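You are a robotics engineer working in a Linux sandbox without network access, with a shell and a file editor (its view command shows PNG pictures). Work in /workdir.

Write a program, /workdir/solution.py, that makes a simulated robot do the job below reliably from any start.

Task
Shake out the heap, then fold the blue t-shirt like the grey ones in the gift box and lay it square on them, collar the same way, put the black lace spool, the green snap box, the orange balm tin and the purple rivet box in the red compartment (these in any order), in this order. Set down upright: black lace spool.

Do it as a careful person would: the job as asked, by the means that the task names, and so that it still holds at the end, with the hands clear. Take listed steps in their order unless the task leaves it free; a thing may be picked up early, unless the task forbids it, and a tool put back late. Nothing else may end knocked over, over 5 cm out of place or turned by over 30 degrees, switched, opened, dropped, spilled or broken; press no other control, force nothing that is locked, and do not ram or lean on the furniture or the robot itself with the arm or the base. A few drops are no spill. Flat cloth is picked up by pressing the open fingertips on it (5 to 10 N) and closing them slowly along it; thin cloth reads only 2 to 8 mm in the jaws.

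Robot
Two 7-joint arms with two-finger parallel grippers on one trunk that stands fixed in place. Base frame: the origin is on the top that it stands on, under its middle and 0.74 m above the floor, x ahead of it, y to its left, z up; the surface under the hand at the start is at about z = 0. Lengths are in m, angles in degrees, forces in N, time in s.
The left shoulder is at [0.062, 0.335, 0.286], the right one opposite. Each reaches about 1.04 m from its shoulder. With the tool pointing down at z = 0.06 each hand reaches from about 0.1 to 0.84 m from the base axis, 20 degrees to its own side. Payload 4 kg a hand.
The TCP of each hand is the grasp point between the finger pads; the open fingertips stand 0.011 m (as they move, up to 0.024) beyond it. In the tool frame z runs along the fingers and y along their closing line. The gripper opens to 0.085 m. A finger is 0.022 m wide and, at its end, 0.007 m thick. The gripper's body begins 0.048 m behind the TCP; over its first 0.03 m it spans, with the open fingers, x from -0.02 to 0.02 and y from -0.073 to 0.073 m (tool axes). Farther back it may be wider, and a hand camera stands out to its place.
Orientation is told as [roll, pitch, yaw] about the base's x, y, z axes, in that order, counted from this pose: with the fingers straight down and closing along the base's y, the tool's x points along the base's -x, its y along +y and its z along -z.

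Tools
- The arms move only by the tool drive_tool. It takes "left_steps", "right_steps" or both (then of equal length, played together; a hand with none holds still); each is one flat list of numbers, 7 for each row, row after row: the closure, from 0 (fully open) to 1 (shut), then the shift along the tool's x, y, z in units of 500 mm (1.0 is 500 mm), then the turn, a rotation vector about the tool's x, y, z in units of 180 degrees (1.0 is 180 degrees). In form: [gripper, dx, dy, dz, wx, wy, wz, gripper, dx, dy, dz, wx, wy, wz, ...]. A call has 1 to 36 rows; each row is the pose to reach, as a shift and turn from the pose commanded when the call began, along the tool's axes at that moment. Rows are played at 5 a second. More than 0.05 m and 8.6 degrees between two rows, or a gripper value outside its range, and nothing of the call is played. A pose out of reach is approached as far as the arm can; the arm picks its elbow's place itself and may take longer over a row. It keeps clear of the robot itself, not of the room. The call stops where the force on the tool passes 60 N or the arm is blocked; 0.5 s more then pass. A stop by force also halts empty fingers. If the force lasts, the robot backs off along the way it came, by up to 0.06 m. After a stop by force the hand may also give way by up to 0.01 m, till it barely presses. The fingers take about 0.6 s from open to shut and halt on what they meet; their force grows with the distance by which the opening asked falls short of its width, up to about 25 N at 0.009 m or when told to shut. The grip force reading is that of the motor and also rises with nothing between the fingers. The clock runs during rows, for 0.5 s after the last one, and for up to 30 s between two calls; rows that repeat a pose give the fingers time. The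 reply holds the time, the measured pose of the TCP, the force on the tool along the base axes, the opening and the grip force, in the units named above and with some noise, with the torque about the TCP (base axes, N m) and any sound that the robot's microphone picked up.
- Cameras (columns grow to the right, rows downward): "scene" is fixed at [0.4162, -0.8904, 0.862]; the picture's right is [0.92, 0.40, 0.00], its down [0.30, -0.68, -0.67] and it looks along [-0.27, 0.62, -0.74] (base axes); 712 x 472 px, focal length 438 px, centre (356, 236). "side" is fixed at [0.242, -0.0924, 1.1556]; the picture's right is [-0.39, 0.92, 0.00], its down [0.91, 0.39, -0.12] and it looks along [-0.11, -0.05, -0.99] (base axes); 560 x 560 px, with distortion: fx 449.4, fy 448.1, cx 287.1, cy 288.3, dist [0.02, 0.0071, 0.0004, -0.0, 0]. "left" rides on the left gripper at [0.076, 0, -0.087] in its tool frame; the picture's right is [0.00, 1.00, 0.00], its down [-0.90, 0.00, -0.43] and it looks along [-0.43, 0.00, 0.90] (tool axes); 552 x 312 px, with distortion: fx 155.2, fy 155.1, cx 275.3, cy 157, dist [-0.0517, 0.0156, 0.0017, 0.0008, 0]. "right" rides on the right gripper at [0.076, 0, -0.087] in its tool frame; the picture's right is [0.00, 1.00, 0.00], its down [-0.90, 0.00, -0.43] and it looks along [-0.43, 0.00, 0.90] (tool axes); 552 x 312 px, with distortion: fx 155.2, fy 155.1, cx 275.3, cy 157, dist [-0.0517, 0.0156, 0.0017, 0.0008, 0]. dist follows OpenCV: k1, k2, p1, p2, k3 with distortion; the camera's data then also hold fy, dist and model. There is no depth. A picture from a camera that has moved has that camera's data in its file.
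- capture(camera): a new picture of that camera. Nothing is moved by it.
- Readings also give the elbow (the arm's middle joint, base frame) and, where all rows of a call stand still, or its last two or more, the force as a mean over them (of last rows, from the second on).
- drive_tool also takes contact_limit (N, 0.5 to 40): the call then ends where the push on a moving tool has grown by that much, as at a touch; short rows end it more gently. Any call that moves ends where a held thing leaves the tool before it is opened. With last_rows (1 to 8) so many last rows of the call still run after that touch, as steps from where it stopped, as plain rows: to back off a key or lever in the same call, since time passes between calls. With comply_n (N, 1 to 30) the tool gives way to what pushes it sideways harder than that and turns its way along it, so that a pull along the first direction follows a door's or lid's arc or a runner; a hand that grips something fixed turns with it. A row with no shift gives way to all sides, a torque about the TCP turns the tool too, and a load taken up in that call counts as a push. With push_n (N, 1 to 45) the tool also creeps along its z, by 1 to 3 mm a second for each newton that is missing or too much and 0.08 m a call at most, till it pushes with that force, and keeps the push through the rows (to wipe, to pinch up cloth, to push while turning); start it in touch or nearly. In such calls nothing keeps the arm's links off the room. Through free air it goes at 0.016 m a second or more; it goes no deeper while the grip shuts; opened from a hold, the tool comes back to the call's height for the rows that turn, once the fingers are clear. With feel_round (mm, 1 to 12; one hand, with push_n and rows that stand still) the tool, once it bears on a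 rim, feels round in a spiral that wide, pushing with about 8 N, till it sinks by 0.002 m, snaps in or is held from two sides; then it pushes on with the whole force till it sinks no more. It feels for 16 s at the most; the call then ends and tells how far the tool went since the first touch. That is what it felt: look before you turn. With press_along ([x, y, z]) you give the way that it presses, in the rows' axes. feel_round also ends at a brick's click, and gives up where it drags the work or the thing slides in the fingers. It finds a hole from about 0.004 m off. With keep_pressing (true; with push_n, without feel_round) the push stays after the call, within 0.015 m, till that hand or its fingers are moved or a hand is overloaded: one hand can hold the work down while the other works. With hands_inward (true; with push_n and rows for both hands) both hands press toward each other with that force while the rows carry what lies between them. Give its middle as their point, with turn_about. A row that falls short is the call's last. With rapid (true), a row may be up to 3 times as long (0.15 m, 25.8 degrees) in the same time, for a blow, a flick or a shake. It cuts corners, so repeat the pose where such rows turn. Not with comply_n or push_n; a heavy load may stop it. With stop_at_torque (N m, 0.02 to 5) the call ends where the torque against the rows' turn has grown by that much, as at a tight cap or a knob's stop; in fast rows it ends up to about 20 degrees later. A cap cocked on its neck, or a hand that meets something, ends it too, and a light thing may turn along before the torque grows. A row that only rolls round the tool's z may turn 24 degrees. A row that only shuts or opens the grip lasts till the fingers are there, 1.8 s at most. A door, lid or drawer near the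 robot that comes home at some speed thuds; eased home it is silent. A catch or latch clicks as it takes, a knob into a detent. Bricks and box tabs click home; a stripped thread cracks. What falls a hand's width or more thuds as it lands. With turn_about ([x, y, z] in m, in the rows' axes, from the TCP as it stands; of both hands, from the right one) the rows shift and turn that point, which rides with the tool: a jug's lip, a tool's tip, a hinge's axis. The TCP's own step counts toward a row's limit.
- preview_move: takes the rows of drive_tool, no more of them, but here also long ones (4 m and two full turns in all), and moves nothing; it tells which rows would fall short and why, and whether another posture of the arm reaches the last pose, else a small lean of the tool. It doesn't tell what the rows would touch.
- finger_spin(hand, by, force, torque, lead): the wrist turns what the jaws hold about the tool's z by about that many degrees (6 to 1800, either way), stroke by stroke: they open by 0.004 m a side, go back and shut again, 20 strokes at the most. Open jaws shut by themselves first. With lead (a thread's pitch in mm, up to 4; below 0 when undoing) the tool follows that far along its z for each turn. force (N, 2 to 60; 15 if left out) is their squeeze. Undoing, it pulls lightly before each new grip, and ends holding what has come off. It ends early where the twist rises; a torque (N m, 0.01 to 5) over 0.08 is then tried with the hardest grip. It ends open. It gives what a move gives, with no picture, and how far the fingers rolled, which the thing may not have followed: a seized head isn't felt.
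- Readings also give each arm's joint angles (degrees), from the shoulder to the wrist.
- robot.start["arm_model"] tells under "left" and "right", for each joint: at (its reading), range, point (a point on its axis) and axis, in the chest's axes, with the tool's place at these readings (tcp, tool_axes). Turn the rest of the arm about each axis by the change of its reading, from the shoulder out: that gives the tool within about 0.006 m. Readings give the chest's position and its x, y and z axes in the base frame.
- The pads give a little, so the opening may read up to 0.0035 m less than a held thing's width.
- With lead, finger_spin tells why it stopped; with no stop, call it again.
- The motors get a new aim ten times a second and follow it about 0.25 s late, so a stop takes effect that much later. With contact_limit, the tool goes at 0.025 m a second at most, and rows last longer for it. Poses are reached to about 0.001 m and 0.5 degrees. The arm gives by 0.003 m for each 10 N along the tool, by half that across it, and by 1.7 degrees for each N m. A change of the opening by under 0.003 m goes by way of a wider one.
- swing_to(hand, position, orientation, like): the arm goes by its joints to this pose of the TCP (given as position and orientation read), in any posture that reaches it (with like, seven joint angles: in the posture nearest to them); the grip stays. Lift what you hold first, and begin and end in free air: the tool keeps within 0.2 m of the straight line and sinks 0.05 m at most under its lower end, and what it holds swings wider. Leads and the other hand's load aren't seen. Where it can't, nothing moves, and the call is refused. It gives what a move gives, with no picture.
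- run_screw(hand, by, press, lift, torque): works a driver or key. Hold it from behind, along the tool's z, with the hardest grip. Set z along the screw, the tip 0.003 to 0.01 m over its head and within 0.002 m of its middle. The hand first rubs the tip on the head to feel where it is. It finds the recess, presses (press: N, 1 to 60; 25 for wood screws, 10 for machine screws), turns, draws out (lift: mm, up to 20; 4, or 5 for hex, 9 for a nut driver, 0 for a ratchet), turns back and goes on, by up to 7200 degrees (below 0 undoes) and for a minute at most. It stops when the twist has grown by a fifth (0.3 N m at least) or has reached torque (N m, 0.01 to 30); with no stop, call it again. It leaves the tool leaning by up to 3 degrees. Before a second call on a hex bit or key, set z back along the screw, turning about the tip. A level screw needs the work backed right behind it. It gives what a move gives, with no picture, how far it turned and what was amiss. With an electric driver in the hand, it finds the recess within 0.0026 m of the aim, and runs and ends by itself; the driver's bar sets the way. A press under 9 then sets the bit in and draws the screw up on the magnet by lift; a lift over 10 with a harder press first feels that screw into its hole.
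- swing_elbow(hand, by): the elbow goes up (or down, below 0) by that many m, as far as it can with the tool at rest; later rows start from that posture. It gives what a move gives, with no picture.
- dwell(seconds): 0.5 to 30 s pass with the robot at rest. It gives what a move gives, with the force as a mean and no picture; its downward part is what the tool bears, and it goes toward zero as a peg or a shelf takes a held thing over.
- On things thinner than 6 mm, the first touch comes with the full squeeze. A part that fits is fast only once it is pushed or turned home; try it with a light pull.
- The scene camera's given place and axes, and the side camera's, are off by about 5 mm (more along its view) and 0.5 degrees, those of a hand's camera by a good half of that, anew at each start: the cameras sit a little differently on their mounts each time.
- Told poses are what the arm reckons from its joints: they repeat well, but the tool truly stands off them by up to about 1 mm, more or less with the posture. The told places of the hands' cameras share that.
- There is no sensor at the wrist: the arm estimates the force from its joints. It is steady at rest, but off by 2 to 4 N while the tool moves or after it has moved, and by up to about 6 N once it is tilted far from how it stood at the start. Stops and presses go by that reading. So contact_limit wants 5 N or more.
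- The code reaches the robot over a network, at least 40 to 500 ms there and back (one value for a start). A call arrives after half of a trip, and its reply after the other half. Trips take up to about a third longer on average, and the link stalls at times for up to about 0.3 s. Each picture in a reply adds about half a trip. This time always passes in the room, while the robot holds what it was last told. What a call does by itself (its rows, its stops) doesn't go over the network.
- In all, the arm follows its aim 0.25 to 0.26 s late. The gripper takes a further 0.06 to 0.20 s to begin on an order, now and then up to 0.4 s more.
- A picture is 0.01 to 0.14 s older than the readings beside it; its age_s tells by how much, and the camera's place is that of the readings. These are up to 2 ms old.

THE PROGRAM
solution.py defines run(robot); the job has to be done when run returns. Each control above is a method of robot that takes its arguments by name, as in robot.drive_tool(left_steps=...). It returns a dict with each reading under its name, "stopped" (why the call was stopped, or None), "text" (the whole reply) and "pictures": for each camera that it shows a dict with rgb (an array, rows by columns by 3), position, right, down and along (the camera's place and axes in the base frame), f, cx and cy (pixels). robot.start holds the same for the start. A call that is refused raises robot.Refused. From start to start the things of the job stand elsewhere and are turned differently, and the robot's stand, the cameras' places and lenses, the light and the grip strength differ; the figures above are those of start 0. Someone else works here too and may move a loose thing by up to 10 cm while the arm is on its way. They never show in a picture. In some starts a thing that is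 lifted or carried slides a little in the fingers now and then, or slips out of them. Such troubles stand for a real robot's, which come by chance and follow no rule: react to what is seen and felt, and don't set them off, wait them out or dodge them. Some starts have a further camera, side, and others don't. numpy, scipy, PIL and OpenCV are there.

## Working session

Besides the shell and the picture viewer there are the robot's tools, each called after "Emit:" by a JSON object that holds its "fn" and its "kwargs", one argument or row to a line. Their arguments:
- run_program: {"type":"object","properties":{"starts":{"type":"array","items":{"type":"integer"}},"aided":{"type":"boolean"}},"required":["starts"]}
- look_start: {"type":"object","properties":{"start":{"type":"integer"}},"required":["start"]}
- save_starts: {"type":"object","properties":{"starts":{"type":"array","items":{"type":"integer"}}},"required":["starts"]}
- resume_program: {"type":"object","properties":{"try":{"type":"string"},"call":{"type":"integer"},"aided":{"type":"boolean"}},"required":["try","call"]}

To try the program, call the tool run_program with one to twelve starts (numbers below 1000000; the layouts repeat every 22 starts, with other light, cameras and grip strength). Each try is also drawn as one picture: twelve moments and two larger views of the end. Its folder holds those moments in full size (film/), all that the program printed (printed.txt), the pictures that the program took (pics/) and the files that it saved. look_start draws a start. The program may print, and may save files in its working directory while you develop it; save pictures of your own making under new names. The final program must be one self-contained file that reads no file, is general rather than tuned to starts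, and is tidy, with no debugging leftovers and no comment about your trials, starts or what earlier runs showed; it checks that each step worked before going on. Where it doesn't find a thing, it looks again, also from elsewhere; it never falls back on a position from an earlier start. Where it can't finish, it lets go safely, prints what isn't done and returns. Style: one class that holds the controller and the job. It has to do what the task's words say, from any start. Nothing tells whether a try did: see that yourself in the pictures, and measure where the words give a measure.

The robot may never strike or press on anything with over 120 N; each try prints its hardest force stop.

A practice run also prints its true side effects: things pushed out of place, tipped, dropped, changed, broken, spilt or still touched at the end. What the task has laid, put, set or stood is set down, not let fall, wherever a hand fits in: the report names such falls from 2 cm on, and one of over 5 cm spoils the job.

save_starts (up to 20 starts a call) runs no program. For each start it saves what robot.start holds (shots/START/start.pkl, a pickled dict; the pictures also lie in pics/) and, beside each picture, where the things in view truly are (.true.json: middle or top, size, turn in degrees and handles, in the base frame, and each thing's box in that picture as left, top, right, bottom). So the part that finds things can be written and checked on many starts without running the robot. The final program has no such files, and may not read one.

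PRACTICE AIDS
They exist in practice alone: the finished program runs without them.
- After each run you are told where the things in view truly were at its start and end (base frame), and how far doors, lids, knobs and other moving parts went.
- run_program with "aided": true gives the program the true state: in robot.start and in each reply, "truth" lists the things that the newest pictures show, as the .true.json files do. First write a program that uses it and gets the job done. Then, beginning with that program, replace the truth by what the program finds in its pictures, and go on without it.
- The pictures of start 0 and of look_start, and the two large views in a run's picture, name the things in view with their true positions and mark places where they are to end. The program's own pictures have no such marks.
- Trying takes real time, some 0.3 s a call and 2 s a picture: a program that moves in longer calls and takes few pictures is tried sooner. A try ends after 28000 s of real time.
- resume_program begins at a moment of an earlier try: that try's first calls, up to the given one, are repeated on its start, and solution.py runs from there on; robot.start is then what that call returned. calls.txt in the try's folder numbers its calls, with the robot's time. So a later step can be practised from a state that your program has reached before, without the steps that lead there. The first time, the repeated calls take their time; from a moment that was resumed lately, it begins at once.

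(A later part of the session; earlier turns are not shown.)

```bash
cd /workdir/dev; cat core.py
```

```text
import itertools
import math

import cv2
import numpy as np
from scipy import ndimage, optimize
from scipy.spatial import cKDTree
from scipy.spatial.transform import Rotation

HANDS = ("left", "right")
SIDE = {"left": 1, "right": -1}
UPPER_ARM, FOREARM, HAND_LENGTH = 0.421, 0.314, 0.31
HAND_CORNERS = np.array([(x, side * y, z) for side in (1, -1) for x, y, z in (
    (0.105, 0.03, -0.09), (0.025, 0.066, -0.06), (-0.025, 0.066, -0.06), (0.085, 0.05, -0.2), (-0.07, 0.03, -0.12))])
WALL, SHELF_EDGE, SHELF_HEIGHT = 0.69, 0.34, 0.875
CELL = 0.002
MAP_ORIGIN = np.array([-0.12, -0.86])
MAP_SHAPE = (420, 640)
TABLE = (-0.09, 0.69, -0.83, 0.41)
MAST_FOOT = (-0.2, 0.075, -0.055, 0.055)
PILE_HEIGHT = 0.042
WOOD = np.array([198.0, 160.0, 112.0], np.float32)

# The flat shirt: first coordinate toward the collar, second across.
HALF_PATTERN = np.array([[0.22, 0.053], [0.171, 0.157], [0.097, 0.263], [0.01, 0.21], [0.03, 0.17], [-0.255, 0.17]])
PATTERN = np.vstack([[0.203, 0.0], HALF_PATTERN, HALF_PATTERN[::-1] * [1, -1]])
CLOTH = np.array([p for p in np.mgrid[-0.3:0.3:0.005, -0.3:0.3:0.005].reshape(2, -1).T
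                  if cv2.pointPolygonTest(PATTERN.astype(np.float32), p, False) > 0])
HEM_SPOT = HALF_PATTERN[-1] + [0.018, -0.018]
PRINT = np.mgrid[0.08:0.121:0.02, -0.05:0.051:0.02].reshape(2, -1).T
FLAT = np.array([0.43, -0.16, -90.0, 0.0, 1.0])
BITE = 0.022
FOLD_TILT = 45
CORNER_TURN = 40
CARRY_TILT = 40

# The small things as convex parts round their middles, each with its paint.
BARE, COLOURED, LABEL, NO_LABEL = range(1, 5)
RING = np.array([(math.cos(a), math.sin(a), z) for a in np.arange(16) * math.pi / 8 for z in (-1, 1)])
CUBE = np.array(list(itertools.product((-1, 1), repeat=3)))
SPOOL = "black lace spool"
THINGS = {
    "purple rivet box": [(CUBE * [0.017, 0.02, 0.018], COLOURED)],
    "orange balm tin": [(RING * [0.0195, 0.0195, 0.017], COLOURED)],
    "green snap box": [(CUBE * [0.017, 0.02, 0.018], COLOURED)],
    SPOOL: [(RING * [0.017, 0.017, 0.021], COLOURED),
            (RING * [0.019, 0.019, 0.002] + [0, 0, 0.023], BARE), (RING * [0.012, 0.012, 0] + [0, 0, 0.025], LABEL),
            (RING * [0.019, 0.019, 0.002] - [0, 0, 0.023], BARE), (RING * [0.012, 0.012, 0] - [0, 0, 0.025], NO_LABEL)],
}
SLOTS = dict(zip(THINGS, (-0.084, -0.028, 0.028, 0.084)))
LOOKOUTS = [(0.15, 0.15), (0.45, 0.05), (0.45, -0.3), (0.4, -0.6), (0.2, -0.12)]
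FREE_PLACE = np.array([0.45, -0.2])
RECTANGLE = np.array([[1, 1], [-1, 1], [-1, -1], [1, -1]]) / 2


class Trouble(Exception):
    """A step could not be completed."""


def unit(v):
    v = np.asarray(v, float)
    return v / max(np.linalg.norm(v), 1e-9)


def direction(angle):
    return np.array([math.cos(math.radians(angle)), math.sin(math.radians(angle))])


def bearing(v):
    return math.degrees(math.atan2(v[1], v[0]))


def near(angle, reference, period=360.0):
    """The angle, shifted by whole periods to lie nearest to the reference."""
    return reference + (angle - reference + period / 2) % period - period / 2


def pose(xy, z, heading, lean=(0.0, 0.0)):
    """A tool pose: place, bearing of the camera's side, and lean of the fingers along x and y."""
    return np.array([xy[0], xy[1], z, heading, lean[0], lean[1]], float)


def raised(p, by):
    return p + [0, 0, by, 0, 0, 0]


def tool_axes(p):
    lean = Rotation.from_rotvec([p[5], -p[4], 0.0], degrees=True)
    return (lean * Rotation.from_euler("z", p[3], degrees=True)).as_matrix() @ np.diag([1.0, -1.0, -1.0])


def pose_of(place, axes, heading):
    """The pose with these tool axes, its heading counted near the given one."""
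    lean = unit(axes[:2, 2]) * math.degrees(math.acos(min(1.0, -axes[2, 2])))
    upright = Rotation.from_rotvec([-lean[1], lean[0], 0.0], degrees=True).apply(axes[:, 0])
    return pose(place, place[2], near(bearing(upright), heading), lean)


def tilted(p, lean):
    """The pose turned about a level axis, so that the fingers lean further along x and y."""
    turn = Rotation.from_rotvec([lean[1], -lean[0], 0.0], degrees=True)
    return pose_of(p[:3], turn.as_matrix() @ tool_axes(p), p[3])


def closure_for(opening):
    return float(np.clip(1 - opening / 0.085, 0, 1))


def tip_length(closure):
    """How far the fingertips stand beyond the TCP."""
    return 0.024 - 0.0572 + math.sqrt(0.0572 ** 2 - (0.0425 * (1 - closure) - 0.006) ** 2)


def by_tips(p, closure=1.0):
    """The pose that brings the lowest edge of the fingertips, rather than the TCP, to the place of p."""
    axes = tool_axes(p)
    tip = tip_length(closure) * axes[:, 2] - 0.011 * np.clip(5 * axes[2, 0], -1, 1) * axes[:, 0]
    return p - [*tip, 0, 0, 0]


def overstep(p):
    """How far the hand comes too near to the wall ahead and to the shelf above, as a change of pose."""
    axes = tool_axes(p)
    wrist = p[:3] - HAND_LENGTH * axes[:, 2] + 0.05
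    ahead = max(wrist[0], p[0] + (HAND_CORNERS @ axes[0]).max()) - WALL
    above = min(wrist[0] - SHELF_EDGE, wrist[2] - SHELF_HEIGHT)
    return np.maximum([ahead, 0, above, 0, 0, 0], 0)


def project(picture, points):
    """Pixels of points given in the base frame; far outside where the camera cannot see them."""
    rel = np.asarray(points, float) - picture["position"]
    depth = np.maximum(rel @ picture["along"], 1e-6)
    x, y = rel @ picture["right"] / depth, rel @ picture["down"] / depth
    r = x * x + y * y
    k1, k2, p1, p2, k3 = picture.get("dist", np.zeros(5))
    s = 1 + r * (k1 + r * (k2 + r * k3))
    u = picture["f"] * (x * s + 2 * p1 * x * y + p2 * (r + 2 * x * x)) + picture["cx"]
    v = picture.get("fy", picture["f"]) * (y * s + p1 * (r + 2 * y * y) + 2 * p2 * x * y) + picture["cy"]
    return np.where((r < 6)[..., None], np.stack([u, v], -1), -1e3)


def cell_places(cells):
    return MAP_ORIGIN + CELL * np.asarray(cells, float)


MAP_XY = cell_places(np.moveaxis(np.indices(MAP_SHAPE), 0, -1))


def at(grid, places):
    """The values of a map at places on the table."""
    cells = np.clip(np.round((np.asarray(places) - MAP_ORIGIN) / CELL).astype(int), 0, np.array(MAP_SHAPE) - 1)
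    return grid[cells[..., 0], cells[..., 1]]


def inside(xy, bounds):
    return (xy[..., 0] > bounds[0]) & (xy[..., 0] < bounds[1]) & (xy[..., 1] > bounds[2]) & (xy[..., 1] < bounds[3])


def tones(rgb):
    """Blueness, greenness and lightness as log ratios."""
    r, g, b = np.moveaxis(np.log(np.maximum(rgb, 0) + 4), -1, 0)
    return b - r, g - (r + b) / 2, (r + g + b) / 3 - math.log(150)


def sample(picture, points):
    """Colours at a grid of points in the base frame; black where the picture does not show them."""
    uv = project(picture, points).astype(np.float32)
    return cv2.remap(np.asarray(picture["rgb"], np.float32), uv[..., 0], uv[..., 1], cv2.INTER_LINEAR)


def plan_view(picture, z):
    """The picture drawn on the level plane at height z."""
    return sample(picture, np.dstack([MAP_XY, np.full(MAP_SHAPE, z)]))


def balanced(picture):
    """The picture freed of colour cast and exposure, with the wood of the table as the reference."""
    view = plan_view(picture, 0.0)
    colours = view[inside(MAP_XY, TABLE) & (view.min(-1) > 25)]
    if len(colours) < 500:
        return picture
    blue = tones(colours)[0]
    wood = colours[(blue < np.percentile(blue, 25) + 0.3) & (np.abs(tones(colours)[1] - 0.07) < 0.15)]
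    return {**picture, "rgb": np.asarray(picture["rgb"], np.float32) * (WOOD / np.median(wood, axis=0))}


def clear_view(picture, u, v):
    """How many pixels a place in a hand camera's picture is from its border and from the fingers."""
    rows, columns = picture["rgb"].shape[:2]
    aside = np.abs(u - picture["cx"]) / picture["f"]
    between = 0.48 * (aside < 0.3) * (picture.get("opening", 0.0) > 0.07)
    fingers = picture["cy"] + picture["f"] * (0.07 + between + 0.7 * np.maximum(aside - 0.55, 0))
    return np.minimum.reduce([u, columns - 1 - u, v, rows - 1 - v, fingers - v])


def mosaic(pictures, z):
    """One plan view from pictures of the hand cameras, without the fingers; the nearest camera counts most."""
    points = np.dstack([MAP_XY, np.full(MAP_SHAPE, z)])
    total, weights = np.zeros((*MAP_SHAPE, 3)), np.full(MAP_SHAPE, 1e-12)
    for picture in pictures:
        room = clear_view(picture, *np.moveaxis(project(picture, points), -1, 0))
        weight = np.clip(room - 1, 0, 10) / np.linalg.norm(points - picture["position"], axis=-1) ** 8
        total += weight[..., None] * sample(picture, points)
        weights += weight
    return (total / weights[..., None]).astype(np.float32)


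def outline(mask):
    contours = cv2.findContours(mask.astype(np.uint8), cv2.RETR_EXTERNAL, cv2.CHAIN_APPROX_NONE)[0]
    return cell_places(max(contours, key=len)[:, 0, ::-1])


def along_edges(polygon, spacing):
    """Points round a polygon, its corners among them."""
    return np.vstack([np.linspace(a, b, max(1, round(np.linalg.norm(b - a) / spacing)), endpoint=False)
                      for a, b in zip(polygon, np.roll(polygon, -1, axis=0))])


def largest_part(mask):
    labels, count = ndimage.label(mask)
    return labels == 1 + np.argmax(np.bincount(labels.ravel())[1:]) if count else mask


def shirt_mask(view, tray):
    """Where the blue shirt, with its print, is in a plan view; the dark tray must not pass for cloth."""
    blue, green, light = tones(cv2.GaussianBlur(view, (0, 0), 0.7))
    free = inside(MAP_XY, (TABLE[0], 0.715, *TABLE[2:])) & ~inside(MAP_XY, MAST_FOOT)
    cloth = ndimage.binary_opening(free & (green > -0.2) & np.where(tray, (blue > 0.28) & (green > -0.08) & (light > -0.6),
                                                                    (blue > 0.17) & (light > -1.3)))
    printed = ndimage.binary_opening(free & ~tray & (blue > -0.15) & (green > -0.01) & (view.min(-1) > 0))
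    joined = ndimage.binary_closing(cloth | printed, iterations=2)
    mask = ndimage.binary_propagation(largest_part(cloth), mask=joined)
    return ndimage.binary_fill_holes(mask | ndimage.binary_dilation(mask, iterations=2) & (blue > -0.12) & (light > -1.3))


def cut(polygon, normal, offset):
    """The part of a polygon that lies behind a line."""
    kept = []
    for a, b in zip(polygon, np.roll(polygon, -1, axis=0)):
        da, db = a @ normal - offset, b @ normal - offset
        if da <= 0:
            kept.append(a)
        if da * db < 0:
            kept.append(a + (b - a) * da / (da - db))
    return np.reshape(kept, (-1, 2))


def area(polygon):
    return cv2.contourArea(polygon.astype(np.float32)) if len(polygon) > 2 else 0.0


def turned(points, angle):
    c, s = direction(angle)
    return np.asarray(points, float) @ np.array([[c, s], [-s, c]])


def on_table(points, lie):
    """Where points of the pattern are when the shirt lies as (x, y, turn, crease's normal, crease's offset)."""
    normal = direction(lie[3])
    beyond = np.maximum(np.asarray(points) @ normal - lie[4], 0)
    return turned(points - 2 * beyond[..., None] * normal, lie[2]) + lie[:2]


def local(points, frame):
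    """Points of the table in a frame given as (x, y, turn)."""
    return turned(np.asarray(points) - frame[:2], -frame[2])


def placed(points, frame):
    return turned(points, frame[2]) + frame[:2]


def layers(lie):
    normal = direction(lie[3])
    parts = cut(PATTERN, normal, lie[4]), cut(PATTERN, -normal, -lie[4])
    return [on_table(part, lie) for part in parts if len(part) > 2]


def filled(polygons):
    mask = np.zeros(MAP_SHAPE, np.uint8)
    for polygon in polygons:
        cv2.fillPoly(mask, [np.round((polygon - MAP_ORIGIN)[:, ::-1] / CELL * 16).astype(np.int32)], 1, shift=4)
    return mask


def hull_mask(points):
    return filled([cv2.convexHull(points.astype(np.float32))[:, 0]] if len(points) else []) > 0


def rings(mask):
    """The middle of a shape, and the shape sampled on rings round that middle."""
    m = cv2.moments(mask, True)
    middle = (m["m10"] / m["m00"], m["m01"] / m["m00"])
    polar = cv2.warpPolar(mask, (40, 90), middle, 0.4 / CELL, cv2.WARP_FILL_OUTLIERS)
    return cell_places(middle[::-1]), polar * np.sqrt(np.arange(40) + 0.5)


def fit_lie(mask, expected=None):
    """How the pattern, with one crease at most, best explains the outline: (misfit, lie)."""
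    mask = mask.astype(np.uint8)
    middle, seen = rings(mask)
    spectrum, guesses = np.fft.rfft(seen, axis=0), []
    origin = cell_places(np.array(MAP_SHAPE) / 2)
    for normal in np.arange(0, 360, 7.5):
        for offset in np.arange(0, (PATTERN @ direction(normal)).max(), 0.02):
            centre, shape = rings(filled(layers(np.array([*origin, 0, normal, offset]))))
            shared = np.fft.irfft((spectrum * np.fft.rfft(shape, axis=0).conj()).sum(1))
            turn = -4.0 * np.argmax(shared)
            guesses.append(((shape ** 2).sum() - 2 * shared.max(),
                            [*(middle + turned(origin - centre, turn)), turn, normal, offset]))
    starts = []
    for _, lie in sorted(guesses):
        if all(max(abs(near(lie[k] - other[k], 0)) for k in (2, 3)) > 20 for other in starts):
            starts.append(lie)

    rim = np.round((outline(mask) - MAP_ORIGIN) / CELL).astype(int)[::3]
    rim_places = cell_places(rim)

    def misfit(lie):
        parts = layers(lie)
        model = filled(parts)
        extra, missing = cv2.countNonZero(mask & ~model), cv2.countNonZero(model & ~mask)
        a = np.vstack(parts)
        edge = np.vstack([np.roll(part, -1, axis=0) for part in parts]) - a
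        rel = rim_places[:, None] - a
        foot = np.clip((rel * edge).sum(-1) / ((edge ** 2).sum(-1) + 1e-12), 0, 1)
        gap = np.linalg.norm(rel - foot[..., None] * edge, axis=-1).min(1)
        return (extra + 0.4 * missing) / cv2.countNonZero(mask) + 0.2 * np.mean(gap ** 2 / (gap ** 2 + 0.008 ** 2))

    def refined(lie):
        for size in (1.0, 0.5, 0.3):
            simplex = lie + size * np.vstack([np.zeros(5), np.diag([0.015, 0.015, 5, 8, 0.02])])
            lie = optimize.minimize(misfit, lie, method="Nelder-Mead",
                                    options={"initial_simplex": simplex, "maxfev": 100}).x
        if area(cut(PATTERN, direction(lie[3]), lie[4])) < area(PATTERN) / 2:
            origin = lie[:2] + turned(2 * lie[4] * direction(lie[3]), lie[2])
            lie = np.array([*origin, lie[2] + 2 * lie[3] + 180, 180 - lie[3], -lie[4]])
        return misfit(lie), lie

    best = min(map(refined, starts[:8]), key=lambda fit: fit[0])
    if expected is not None:
        familiar = refined(expected)
        if familiar[0] < best[0] + 0.04:
            return familiar
    return best


def free_edges(mask, lie):
    """Spots just inside the shirt's edge where it lies in one layer: in the pattern, and on the table."""
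    rim = outline(mask)
    edge = along_edges(PATTERN, 0.01)
    gap, nearest = cKDTree(rim).query(on_table(edge, lie))
    shift = rim[nearest] - on_table(edge, lie)
    cloth_places = on_table(CLOTH, lie)
    spots = []
    for point in edge:
        around = np.linalg.norm(edge - point, axis=1) < 0.035
< truncated lines 359-477 >
...x, (-0.26, -0.11, -0.07, 0.07))
    grey = (blue > np.median(blue[core]) - 0.1) & (light > np.median(light[core]) - 0.5)
    grey = ndimage.binary_fill_holes((grey | core) & inside(in_box, (-0.325, -0.045, -0.122, 0.122)))
    frame, size, _ = squared(largest_part(ndimage.binary_opening(grey, iterations=4)), box[2])
    return frame, size + 0.003


def coloured(rgb, name):
    """Where a picture has the colour that a name begins with."""
    blue, green, light = tones(rgb)
    black = (light < -1.55) & (blue < -0.05) & (green > -0.3) & (green < 0.08)
    return {"purple": (green < -0.15) & (blue > -0.25) & (light > -2.0),
            "orange": (blue < -0.4) & (green > -0.28) & (green < -0.1 - 0.14 * blue),
            "green": (green > 0.13) & (blue > -0.4) & (light > -2.0),
            "red": (blue < -0.6) & (green < -0.3),
            "slate": (np.abs(blue - 0.1) < 0.13) & (np.abs(light + 0.95) < 0.35) & (np.abs(green) < 0.1),
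            "white": (blue > -0.25) & (light > -0.55) & (np.abs(green) < 0.08),
            "pale": (blue > -0.58) & (light > -0.8),
            "dark": black | (light < -0.85) & (blue < -0.07) & (green > -0.15) & (green < 0.02),
            "black": black}[name.split()[0]]


def solid(name, stand, floor):
    """The parts of a thing that stands as (x, y, turn, tip) on a floor; tipped, its top points along the turn."""
    turn = Rotation.from_euler("yz", [stand[3], stand[2]], degrees=True).as_matrix()
    parts = [(points @ turn.T, paint) for points, paint in THINGS[name]]
    lowest = min(points[:, 2].min() for points, _ in parts)
    return [(points + [*stand[:2], floor - lowest], paint) for points, paint in parts]


def fit_thing(picture, name, guess, floor):
    """How a thing stands near a guessed place, and the share of its picture that this explains."""
    zoom = 3
    around = project(picture, [*guess, floor + 0.02] + CUBE * [0.04, 0.04, 0.03])
    first = around.min(0)
    u, v = np.meshgrid(*(np.arange(a, b, 1 / zoom, dtype=np.float32) for a, b in zip(first, around.max(0))))
    patch = cv2.remap(np.asarray(picture["rgb"], np.float32), u, v, cv2.INTER_LINEAR)
    clear = clear_view(picture, u, v) > 0

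    def match(stand, colour, paper):
        drawn = np.zeros(u.shape, np.uint8)
        parts = sorted(solid(name, stand, floor), key=lambda part: -np.linalg.norm(part[0].mean(0) - picture["position"]))
        for points, paint in parts:
            hull = cv2.convexHull(np.round((project(picture, points) - first) * zoom * 16).astype(np.int32))
            cv2.fillConvexPoly(drawn, hull, paint, shift=4)
        hits = (drawn == COLOURED) & colour | (drawn == LABEL) & paper & (stand[3] == 0)
        misses = (drawn == COLOURED) ^ colour | (drawn == LABEL) & ~paper | (drawn == NO_LABEL) & paper
        return np.count_nonzero(hits & clear) / (np.count_nonzero((hits | misses) & clear) + 1)

    if "box" in name:
        starts = [(turn, 0) for turn in (0, 45, 90, 135)]
    else:
        starts = [(0, 0), (0, 180)][:1 + (name == SPOOL)] + [(turn, 90) for turn in range(0, 360, 45)]
    fits = []
    for turn, tip in starts:
        body, label = ("dark", "pale") if name == SPOOL and tip == 90 else (name, "white")
        seen = ndimage.binary_fill_holes(ndimage.binary_closing(coloured(patch, body) & clear, iterations=zoom))
        masks = largest_part(seen), coloured(patch, label)
        simplex = [*guess, turn] + np.vstack([np.zeros(3), np.diag([0.008, 0.008, 20])])
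        best = optimize.minimize(lambda s: -match([*s, tip], *masks), simplex[0], method="Nelder-Mead",
                                 options={"initial_simplex": simplex, "maxfev": 60})
        fits.append((-best.fun - {0: 0.0, 90: 0.04, 180: 0.1}[tip], np.array([*best.x, tip])))
    return max(fits, key=lambda fit: fit[0])


def find_thing(picture, name, floor_at):
    """How a thing stands, as (x, y, turn, tip); None if the picture does not show it."""
    view = mosaic([picture], 0.02)
    colour = ndimage.binary_opening(ndimage.binary_closing(coloured(view, name)), iterations=2)
    if name == SPOOL:
        colour |= ndimage.binary_opening(coloured(view, "dark"), iterations=6)
    nearby = np.linalg.norm(MAP_XY - picture["position"][:2], axis=-1) < 1.5 * picture["position"][2]
    labels, count = ndimage.label(colour & nearby & inside(MAP_XY, TABLE) & ~inside(MAP_XY, MAST_FOOT))
    areas = np.bincount(labels.ravel()) * CELL ** 2
    fits = [(0.6, None)]
    for k in sorted(range(1, count + 1), key=lambda k: abs(math.log(areas[k] / 0.0015)))[:3]:
        if 0.0002 < areas[k] < 0.007:
            guess = MAP_XY[labels == k].mean(0)
            fits.append(fit_thing(picture, name, guess, floor_at(guess)))
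    return max(fits, key=lambda fit: fit[0])[1]


class Job:
    def __init__(self, robot):
        self.robot = robot
        self.now = robot.start
        self.shoulder = {"left": np.array([0.06, 0.33, 0.286]), "right": np.array([0.06, -0.33, 0.286])}
        self.aim = {h: self.measured(h) for h in HANDS}
        self.grip = {h: 1.0 if self.now[h + "_grip_force"] > 5 else closure_for(self.width(h)) for h in HANDS}
        self.stands = {}
        self.tray = self.room = self.box = self.box_size = self.pile = self.pile_size = None

    # ------------------------------------------------------------------ control

    def note(self, *a):
        pass

    def show(self, *a, **k):
        pass

    def snap(self, *a, **k):
        pass

    def call(self, name, **arguments):
        reply = getattr(self.robot, name)(**arguments)
        self.now = {**self.now, **reply}
        return reply

    def picture(self, hand):
        return balanced({**self.call("capture", camera=hand)["pictures"][hand], "opening": self.width(hand)})

    def width(self, hand):
        return self.now[hand + "_gripper_width"]

    def force(self, hand):
        return np.array(self.now[hand + "_wrist_force"], float)

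    def azimuth(self, hand, xy):
        return bearing(np.asarray(xy[:2]) - self.shoulder[hand][:2])

    def measured(self, hand):
        place = self.now[hand + "_position"]
        axes = Rotation.from_euler("xyz", self.now[hand + "_orientation"], degrees=True).as_matrix() * [-1, 1, -1]
        return pose_of(place, axes, self.azimuth(hand, place))

    def skeleton(self, hand, p, swivel=0.0):
        """Shoulder, elbow and wrist for a pose, with the elbow swivelled from the top; None if out of reach."""
        shoulder, wrist = self.shoulder[hand], p[:3] - HAND_LENGTH * tool_axes(p)[:, 2]
        reach, along = np.linalg.norm(wrist - shoulder), unit(wrist - shoulder)
        if not UPPER_ARM - FOREARM < reach < UPPER_ARM + FOREARM:
            return None
        out = Rotation.from_rotvec(along * swivel, degrees=True).apply(unit([0, 0, 1] - along[2] * along))
        foot = (UPPER_ARM ** 2 - FOREARM ** 2 + reach ** 2) / (2 * reach)
        return shoulder, shoulder + foot * along + math.sqrt(UPPER_ARM ** 2 - foot ** 2) * out, wrist

    def posture(self, hand, p, swivel=0.0):
        """Joint angles for a pose; None if out of reach."""
        joints = self.skeleton(hand, p, swivel)
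        if joints is None:
            return None
        upper, fore = (unit(v) for v in np.diff(joints, axis=0))
        hinge = unit(np.cross(upper, fore))

        def ball_joint(matrix, small):
            a, c = bearing(matrix[:2, 2]), bearing([-matrix[2, 0], matrix[2, 1]])
            b = math.degrees(math.acos(np.clip(matrix[2, 2], -1, 1)))
            return min((a, b, c), (near(a + 180, 0), -b, near(c + 180, 0)), key=lambda q: abs(q[small]))

        q1, q2, q3 = ball_joint(np.column_stack([np.cross(hinge, upper), hinge, upper]), 2)
        q5, q6, q7 = ball_joint(np.vstack([np.cross(hinge, fore), hinge, fore]) @ (tool_axes(p) * [-1, -1, 1]), 0)
        side = SIDE[hand]
        return np.array([-side * q1, q2, side * q3, math.degrees(math.acos(upper @ fore)), side * q5, q6, side * q7])

    def at_ease(self, hand, p, swivel=0.0):
        q = self.posture(hand, p, swivel)
        if q is None or not (30 < q[3] < 141 and abs(q[5]) < 108 and abs(q[6]) < 171):
            return False
        return not overstep(p).any() and np.linalg.norm(self.limbs(hand, p)[:, :2], axis=1).min() > 0.12

    def limbs(self, hand, p):
        """Middles of balls, 0.1 m across, that fill the arm and the hand."""
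        joints = [self.shoulder[hand] * [1, 1, 0], *self.skeleton(hand, p), p[:3] - 0.08 * tool_axes(p)[:, 2]]
        bulges = np.array([[0.06, 0, -0.09], [0.04, 0, -0.2], [-0.02, 0, -0.12], [0, 0.02, -0.06], [0, -0.02, -0.06]])
        return np.vstack([np.linspace(a, b, 15) for a, b in zip(joints, joints[1:])] + [p[:3] + bulges @ tool_axes(p).T])

    def arm_gap(self, poses):
        """About how far the two arms stay from each other."""
        if any(self.skeleton(h, p) is None for h, p in poses.items()):
            return 0.0
        left, right = (self.limbs(h, poses[h]) for h in HANDS)
        return cKDTree(left).query(right)[0].min() - 0.1

    def reach(self, hand, xy, z, heading, lean=(0.0, 0.0)):
        """The pose with the least further lean, outward or inward, that the arm takes with ease."""
        azimuth = self.azimuth(hand, xy)
        heading = np.clip(heading, azimuth - 160, azimuth + 160)
        for extra in sorted(range(-50, 80, 2), key=abs):
            p = pose(xy, z, heading, lean + extra * direction(azimuth))
            if self.at_ease(hand, p):
                return p
        raise Trouble(f"the {hand} hand cannot reach {np.round(xy, 2)}")

    def reach_both(self, goals):
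        """Poses for both hands, given as the arguments of reach, leaning so that the arms stay apart."""
        best, widest = None, -1.0
        for extras in sorted(itertools.product(range(0, 50, 8), repeat=2), key=sum):
            poses = {}
            for (hand, goal), extra in zip(goals.items(), extras):
                poses[hand] = self.reach(hand, *goal)
                poses[hand][4:] += extra * direction(self.azimuth(hand, goal[0]))
            if all(self.at_ease(h, p) for h, p in poses.items()) and self.arm_gap(poses) > widest:
                best, widest = poses, self.arm_gap(poses)
                if widest > 0.05:
                    break
        return best

    def easiest(self, options, gap=0.045):
        """Of each hand's poses, listed with their costs, the cheapest that keep the arms apart: (cost, poses)."""
        ranked = [sorted(choices, key=lambda choice: choice[0])[:40] for choices in options.values()]
        for option in sorted(itertools.product(*ranked), key=lambda o: sum(cost for cost, _ in o)):
            poses = {h: p for h, (_, p) in zip(options, option)}
            if len(poses) == 1 or self.arm_gap(poses) > gap:
                return sum(cost for cost, _ in option), poses
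        return math.inf, None

    def heading_for(self, hand, xy, closing):
        """The camera's side for jaws that close along this bearing, well within the wrist's range."""
        return near(closing + 90, self.azimuth(hand, xy), 180)

    def play(self, tracks, **options):
        """Play lists of (pose, closure) for one or both hands; tell why they stopped, if they did."""
        for first in range(0, len(next(iter(tracks.values()))), 36):
            steps = {}
            for hand, track in tracks.items():
                origin, axes = self.aim[hand][:3], tool_axes(self.aim[hand])
                steps[hand + "_steps"] = [
                    float(v) for p, closure in track[first:first + 36]
                    for v in (closure, *(axes.T @ (p[:3] - origin) / 0.5),
                              *(Rotation.from_matrix(axes.T @ tool_axes(p)).as_rotvec() / math.pi))]
            stopped = self.call("drive_tool", **steps, **options)["stopped"]
            for hand, track in tracks.items():
                wanted, self.grip[hand] = track[first:first + 36][-1]
                got = self.measured(hand)
                missed = np.linalg.norm(got[:3] - wanted[:3]) > 0.008 or np.abs(got[3:] - wanted[3:]).max() > 3
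                self.aim[hand] = got if stopped or missed or "push_n" in options else wanted
            if stopped:
                return stopped
        return None

    def move(self, ways, step=0.045, grip=None, rest=0, **options):
        """Take one or both hands through their way points, in step with each other."""
        ways = {h: np.vstack([self.aim[h], way]) for h, way in ways.items()}
        tracks = {h: [] for h in ways}
        for k in range(1, len(next(iter(ways.values())))):
            changes = [way[k] - way[k - 1] for way in ways.values()]
            rows = max(1, *(math.ceil(max(np.linalg.norm(c[:3]) / step, np.linalg.norm(c[3:]) / 8.0)) for c in changes))
            while True:
                legs = {h: np.array([p - overstep(p) for p in np.linspace(way[k - 1], way[k], rows + 1)])
                        for h, way in ways.items()}
                turns = [Rotation.from_matrix([tool_axes(p) for p in leg]) for leg in legs.values()]
                longest = max(np.linalg.norm(np.diff(leg[:, :3], axis=0), axis=1).max() for leg in legs.values())
                if longest < 0.046 and max((t[:-1].inv() * t[1:]).magnitude().max() for t in turns) < math.radians(8.4):
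                    break
                rows += 1
            for h, leg in legs.items():
                tracks[h] += [(p, self.grip[h] if grip is None else grip) for p in leg[1:]]
        return self.play({h: track + track[-1:] * rest for h, track in tracks.items()}, **options)

    def travel(self, goals, **options):
        """Take empty hands to new poses, the left one round the right arm if need be."""
        if len(goals) == 1:
            return self.move(goals, **options)
        best, widest = None, -math.inf
        for aside, share in itertools.product((0.0, 0.1, 0.2), (0.5, 0.2, 0.8)):
            ways = {h: [self.aim[h], self.aim[h] + share * (p - self.aim[h]), p] for h, p in goals.items()}
            ways["left"][1] += pose((0.0, aside), 0, 0)
            paths = [np.vstack([np.linspace(a, b, 6) for a, b in zip(ways[h], ways[h][1:])]) for h in HANDS]
            gap = min(self.arm_gap(dict(zip(HANDS, poses))) for poses in zip(*paths))
            if gap > widest + 0.005:
                best, widest = ways, gap
            if gap > 0.04:
                break
        return self.move({h: way[1:] for h, way in best.items()}, **options)

    def jaws(self, hands, *closures, **options):
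        return self.play({h: [(self.aim[h], c) for c in closures] for h in hands}, **options)

    def swing(self, hand, p, swivel=0.0):
        """Go to a pose by the joints, into the posture with this swivel of the elbow."""
        turn = Rotation.from_matrix(tool_axes(p) * [-1, 1, -1]).as_euler("xyz", degrees=True)
        self.call("swing_to", hand=hand, position=p[:3].tolist(), orientation=turn.tolist(),
                  like=self.posture(hand, p, swivel).tolist())
        self.aim[hand] = self.measured(hand)
```

```bash
cd /workdir/dev; sed -n 355,480p core.py
```

```text
    cloth_places = on_table(CLOTH, lie)
    spots = []
    for point in edge:
        around = np.linalg.norm(edge - point, axis=1) < 0.035
        distance = np.linalg.norm(CLOTH - point, axis=1)
        spot = point + 0.018 * unit(CLOTH[distance < 0.03].mean(0) - point)
        covered = np.linalg.norm(cloth_places[distance > 0.055] - on_table(spot, lie), axis=1).min() < 0.022
        if gap[around].max() < 0.016 and not covered:
            spots.append((spot, on_table(spot, lie) + shift[around].mean(0)))
    return spots


def corner(mask, score):
    """A spot just inside the cloth at the place that scores highest."""
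    places = MAP_XY[mask]
    tip = places[np.argmax(score(places))]
    return places[np.linalg.norm(places - tip, axis=1) < 0.033].mean(0)


def face_up(view, mask, lie):
    """Whether the larger part of the shirt lies with its front up, judged by where the print shows."""
    green = tones(cv2.GaussianBlur(view, (0, 0), 1.5))[1]
    shown = ndimage.binary_erosion(mask, iterations=3) & (green > np.median(green[mask]) + 0.06)
    shown = MAP_XY[ndimage.binary_opening(shown, iterations=2)]
    parts, vote = [part.astype(np.float32) for part in layers(lie)], 0.0
    for point, place in zip(PRINT, on_table(PRINT, lie)):
        seen = len(shown) and np.linalg.norm(shown - place, axis=1).min() < 0.035
        uncovered = sum(cv2.pointPolygonTest(part, place, False) > 0 for part in parts) < 2
        vote += np.sign(lie[4] - point @ direction(lie[3])) * (1.0 if seen else -0.5 * uncovered)
    return vote > 0


def hem_corners(mask, lie):
    """Spots inside both hem corners, in the pattern and on the table, and how much of a corner is missing."""
    spots, missing, rim = [], 0.0, outline(mask)
    for spot in (HEM_SPOT, HEM_SPOT * [1, -1]):
        tip = spot + 0.018 * np.sign(spot)
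        place = on_table(tip, lie)
        outward = unit(place - on_table(tip - 0.05 * np.sign(spot), lie))
        around = rim[np.linalg.norm(rim - place, axis=1) < 0.1]
        others = on_table(CLOTH[np.linalg.norm(CLOTH - tip, axis=1) > 0.13], lie)
        if not len(around) or np.linalg.norm(others - on_table(spot, lie), axis=1).min() < 0.025:
            return None, math.inf
        seen = around[np.argmax(around @ outward - 0.3 * np.linalg.norm(around - place, axis=1))]
        missing = max(missing, np.linalg.norm(seen - place))
        to_edge = on_table(spot - [0.006, 0], lie) - on_table(spot, lie)
        spots.append((spot, corner(mask, lambda p: -np.linalg.norm(p - seen, axis=1)) + to_edge))
    return spots, missing


def crease_between(a, b):
    """The crease, as (normal, offset), that forms when the shirt hangs from two points of the pattern."""
    normal = bearing(b - a) + 90
    if area(cut(PATTERN, direction(normal), a @ direction(normal))) < area(PATTERN) / 2:
        normal += 180
    return normal, a @ direction(normal)


def good_pairs(spots, lie):
    """Pairs of spots from which the shirt would hang well open, the best first."""
    pairs = []
    for (a, place_a), (b, place_b) in itertools.combinations(spots, 2):
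        if np.linalg.norm(b - a) < 0.2 or np.linalg.norm(place_b - place_a) < 0.17:
            continue
        normal, offset = crease_between(a, b)
        along = unit(b - a)
        flap = area(cut(PATTERN, -direction(normal), -offset))
        wings = [area(cut(PATTERN, along, a @ along)), area(cut(PATTERN, -along, -b @ along))]
        loss = (flap + 0.7 * max(wings) + 0.3 * min(wings)) / area(PATTERN)
        loss += sum(0.08 for p in (a, b) if abs(p @ direction(lie[3]) - lie[4]) < 0.025)
        if loss < 0.33:
            pairs.append((loss, ((a, place_a), (b, place_b))))
    return [pair for _, pair in sorted(pairs, key=lambda entry: entry[0])[:40:5]]


def extent(points, axis, at, band=0.004):
    """Where a shape begins and ends along one axis, at a value of the other coordinate."""
    line = points[np.abs(points[:, 1 - axis] - at) < band, axis]
    return (line.min(), line.max()) if len(line) else (0.0, 0.0)


def middle_line(mask, lie):
    """The frame of the flat shirt, through its neck and the middle of its hem, and how far its shoulders are off."""
    cloth = local(MAP_XY[mask], lie)
    across = np.arange(-0.12, 0.121, 0.004)
    seen = np.array([extent(cloth, 0, v, 0.002)[1] for v in across])
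    gaps = {shift: seen - np.interp(np.abs(across - shift), PATTERN[:4, 1], PATTERN[:4, 0])
            for shift in np.arange(-0.03, 0.031, 0.002)}
    shift = min(gaps, key=lambda s: np.std(gaps[s] - np.polyval(np.polyfit(across, gaps[s], 1), across)))
    neck = placed([PATTERN[0, 0] + np.median(gaps[shift]), shift], lie)
    turn = near(bearing(neck - placed([-0.18, np.mean(extent(cloth, 1, -0.18, 0.02))], lie)), FLAT[2])
    return np.array([*(neck - PATTERN[0, 0] * direction(turn)), turn, *FLAT[3:]]), np.std(gaps[shift])


def squared(mask, turn):
    """The rectangle that a shape fills, turned by about this much: its frame, its size and how far the shape juts out."""
    places = MAP_XY[mask]

    def bounds(angle):
        ranked, rim = np.sort(turned(places, -angle), axis=0), len(places) // 25 + 1
        return np.array([ranked[:rim].mean(0), ranked[-rim:].mean(0)])

    turn = min(turn + np.arange(-20, 20.1, 0.5), key=lambda angle: np.ptp(bounds(angle), axis=0) @ [1, 2])
    frame = np.array([*turned(bounds(turn).mean(0), turn), turn])
    size = np.ptp(bounds(turn), axis=0) / 0.96
    return frame, size, (np.abs(local(places, frame)) - size / 2).max()


def find_compartment(picture):
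    """The middle of the red compartment, the bearing of its short side, and its size; None if it is not in view."""
    red = largest_part(ndimage.binary_opening(coloured(mosaic([picture], 0.004), "red") & inside(MAP_XY, TABLE)))
    if red.sum() * CELL ** 2 < 0.006:
        return None
    middle, size, turn = cv2.minAreaRect(MAP_XY[red].astype(np.float32))
    return np.array([*middle, near(turn + 90 * (size[0] > size[1]), 0, 180)]), np.sort(size)


def find_pile(picture, box):
    """The frame and the size of the top grey shirt, whose collar is at the compartment."""
    view = mosaic([picture], PILE_HEIGHT)
    blue, _, light = tones(cv2.GaussianBlur(view, (0, 0), 1.0))
    in_box = local(MAP_XY, box)
    core = inside(in_box, (-0.26, -0.11, -0.07, 0.07))
    grey = (blue > np.median(blue[core]) - 0.1) & (light > np.median(light[core]) - 0.5)
    grey = ndimage.binary_fill_holes((grey | core) & inside(in_box, (-0.325, -0.045, -0.122, 0.122)))
    frame, size, _ = squared(largest_part(ndimage.binary_opening(grey, iterations=4)), box[2])
```

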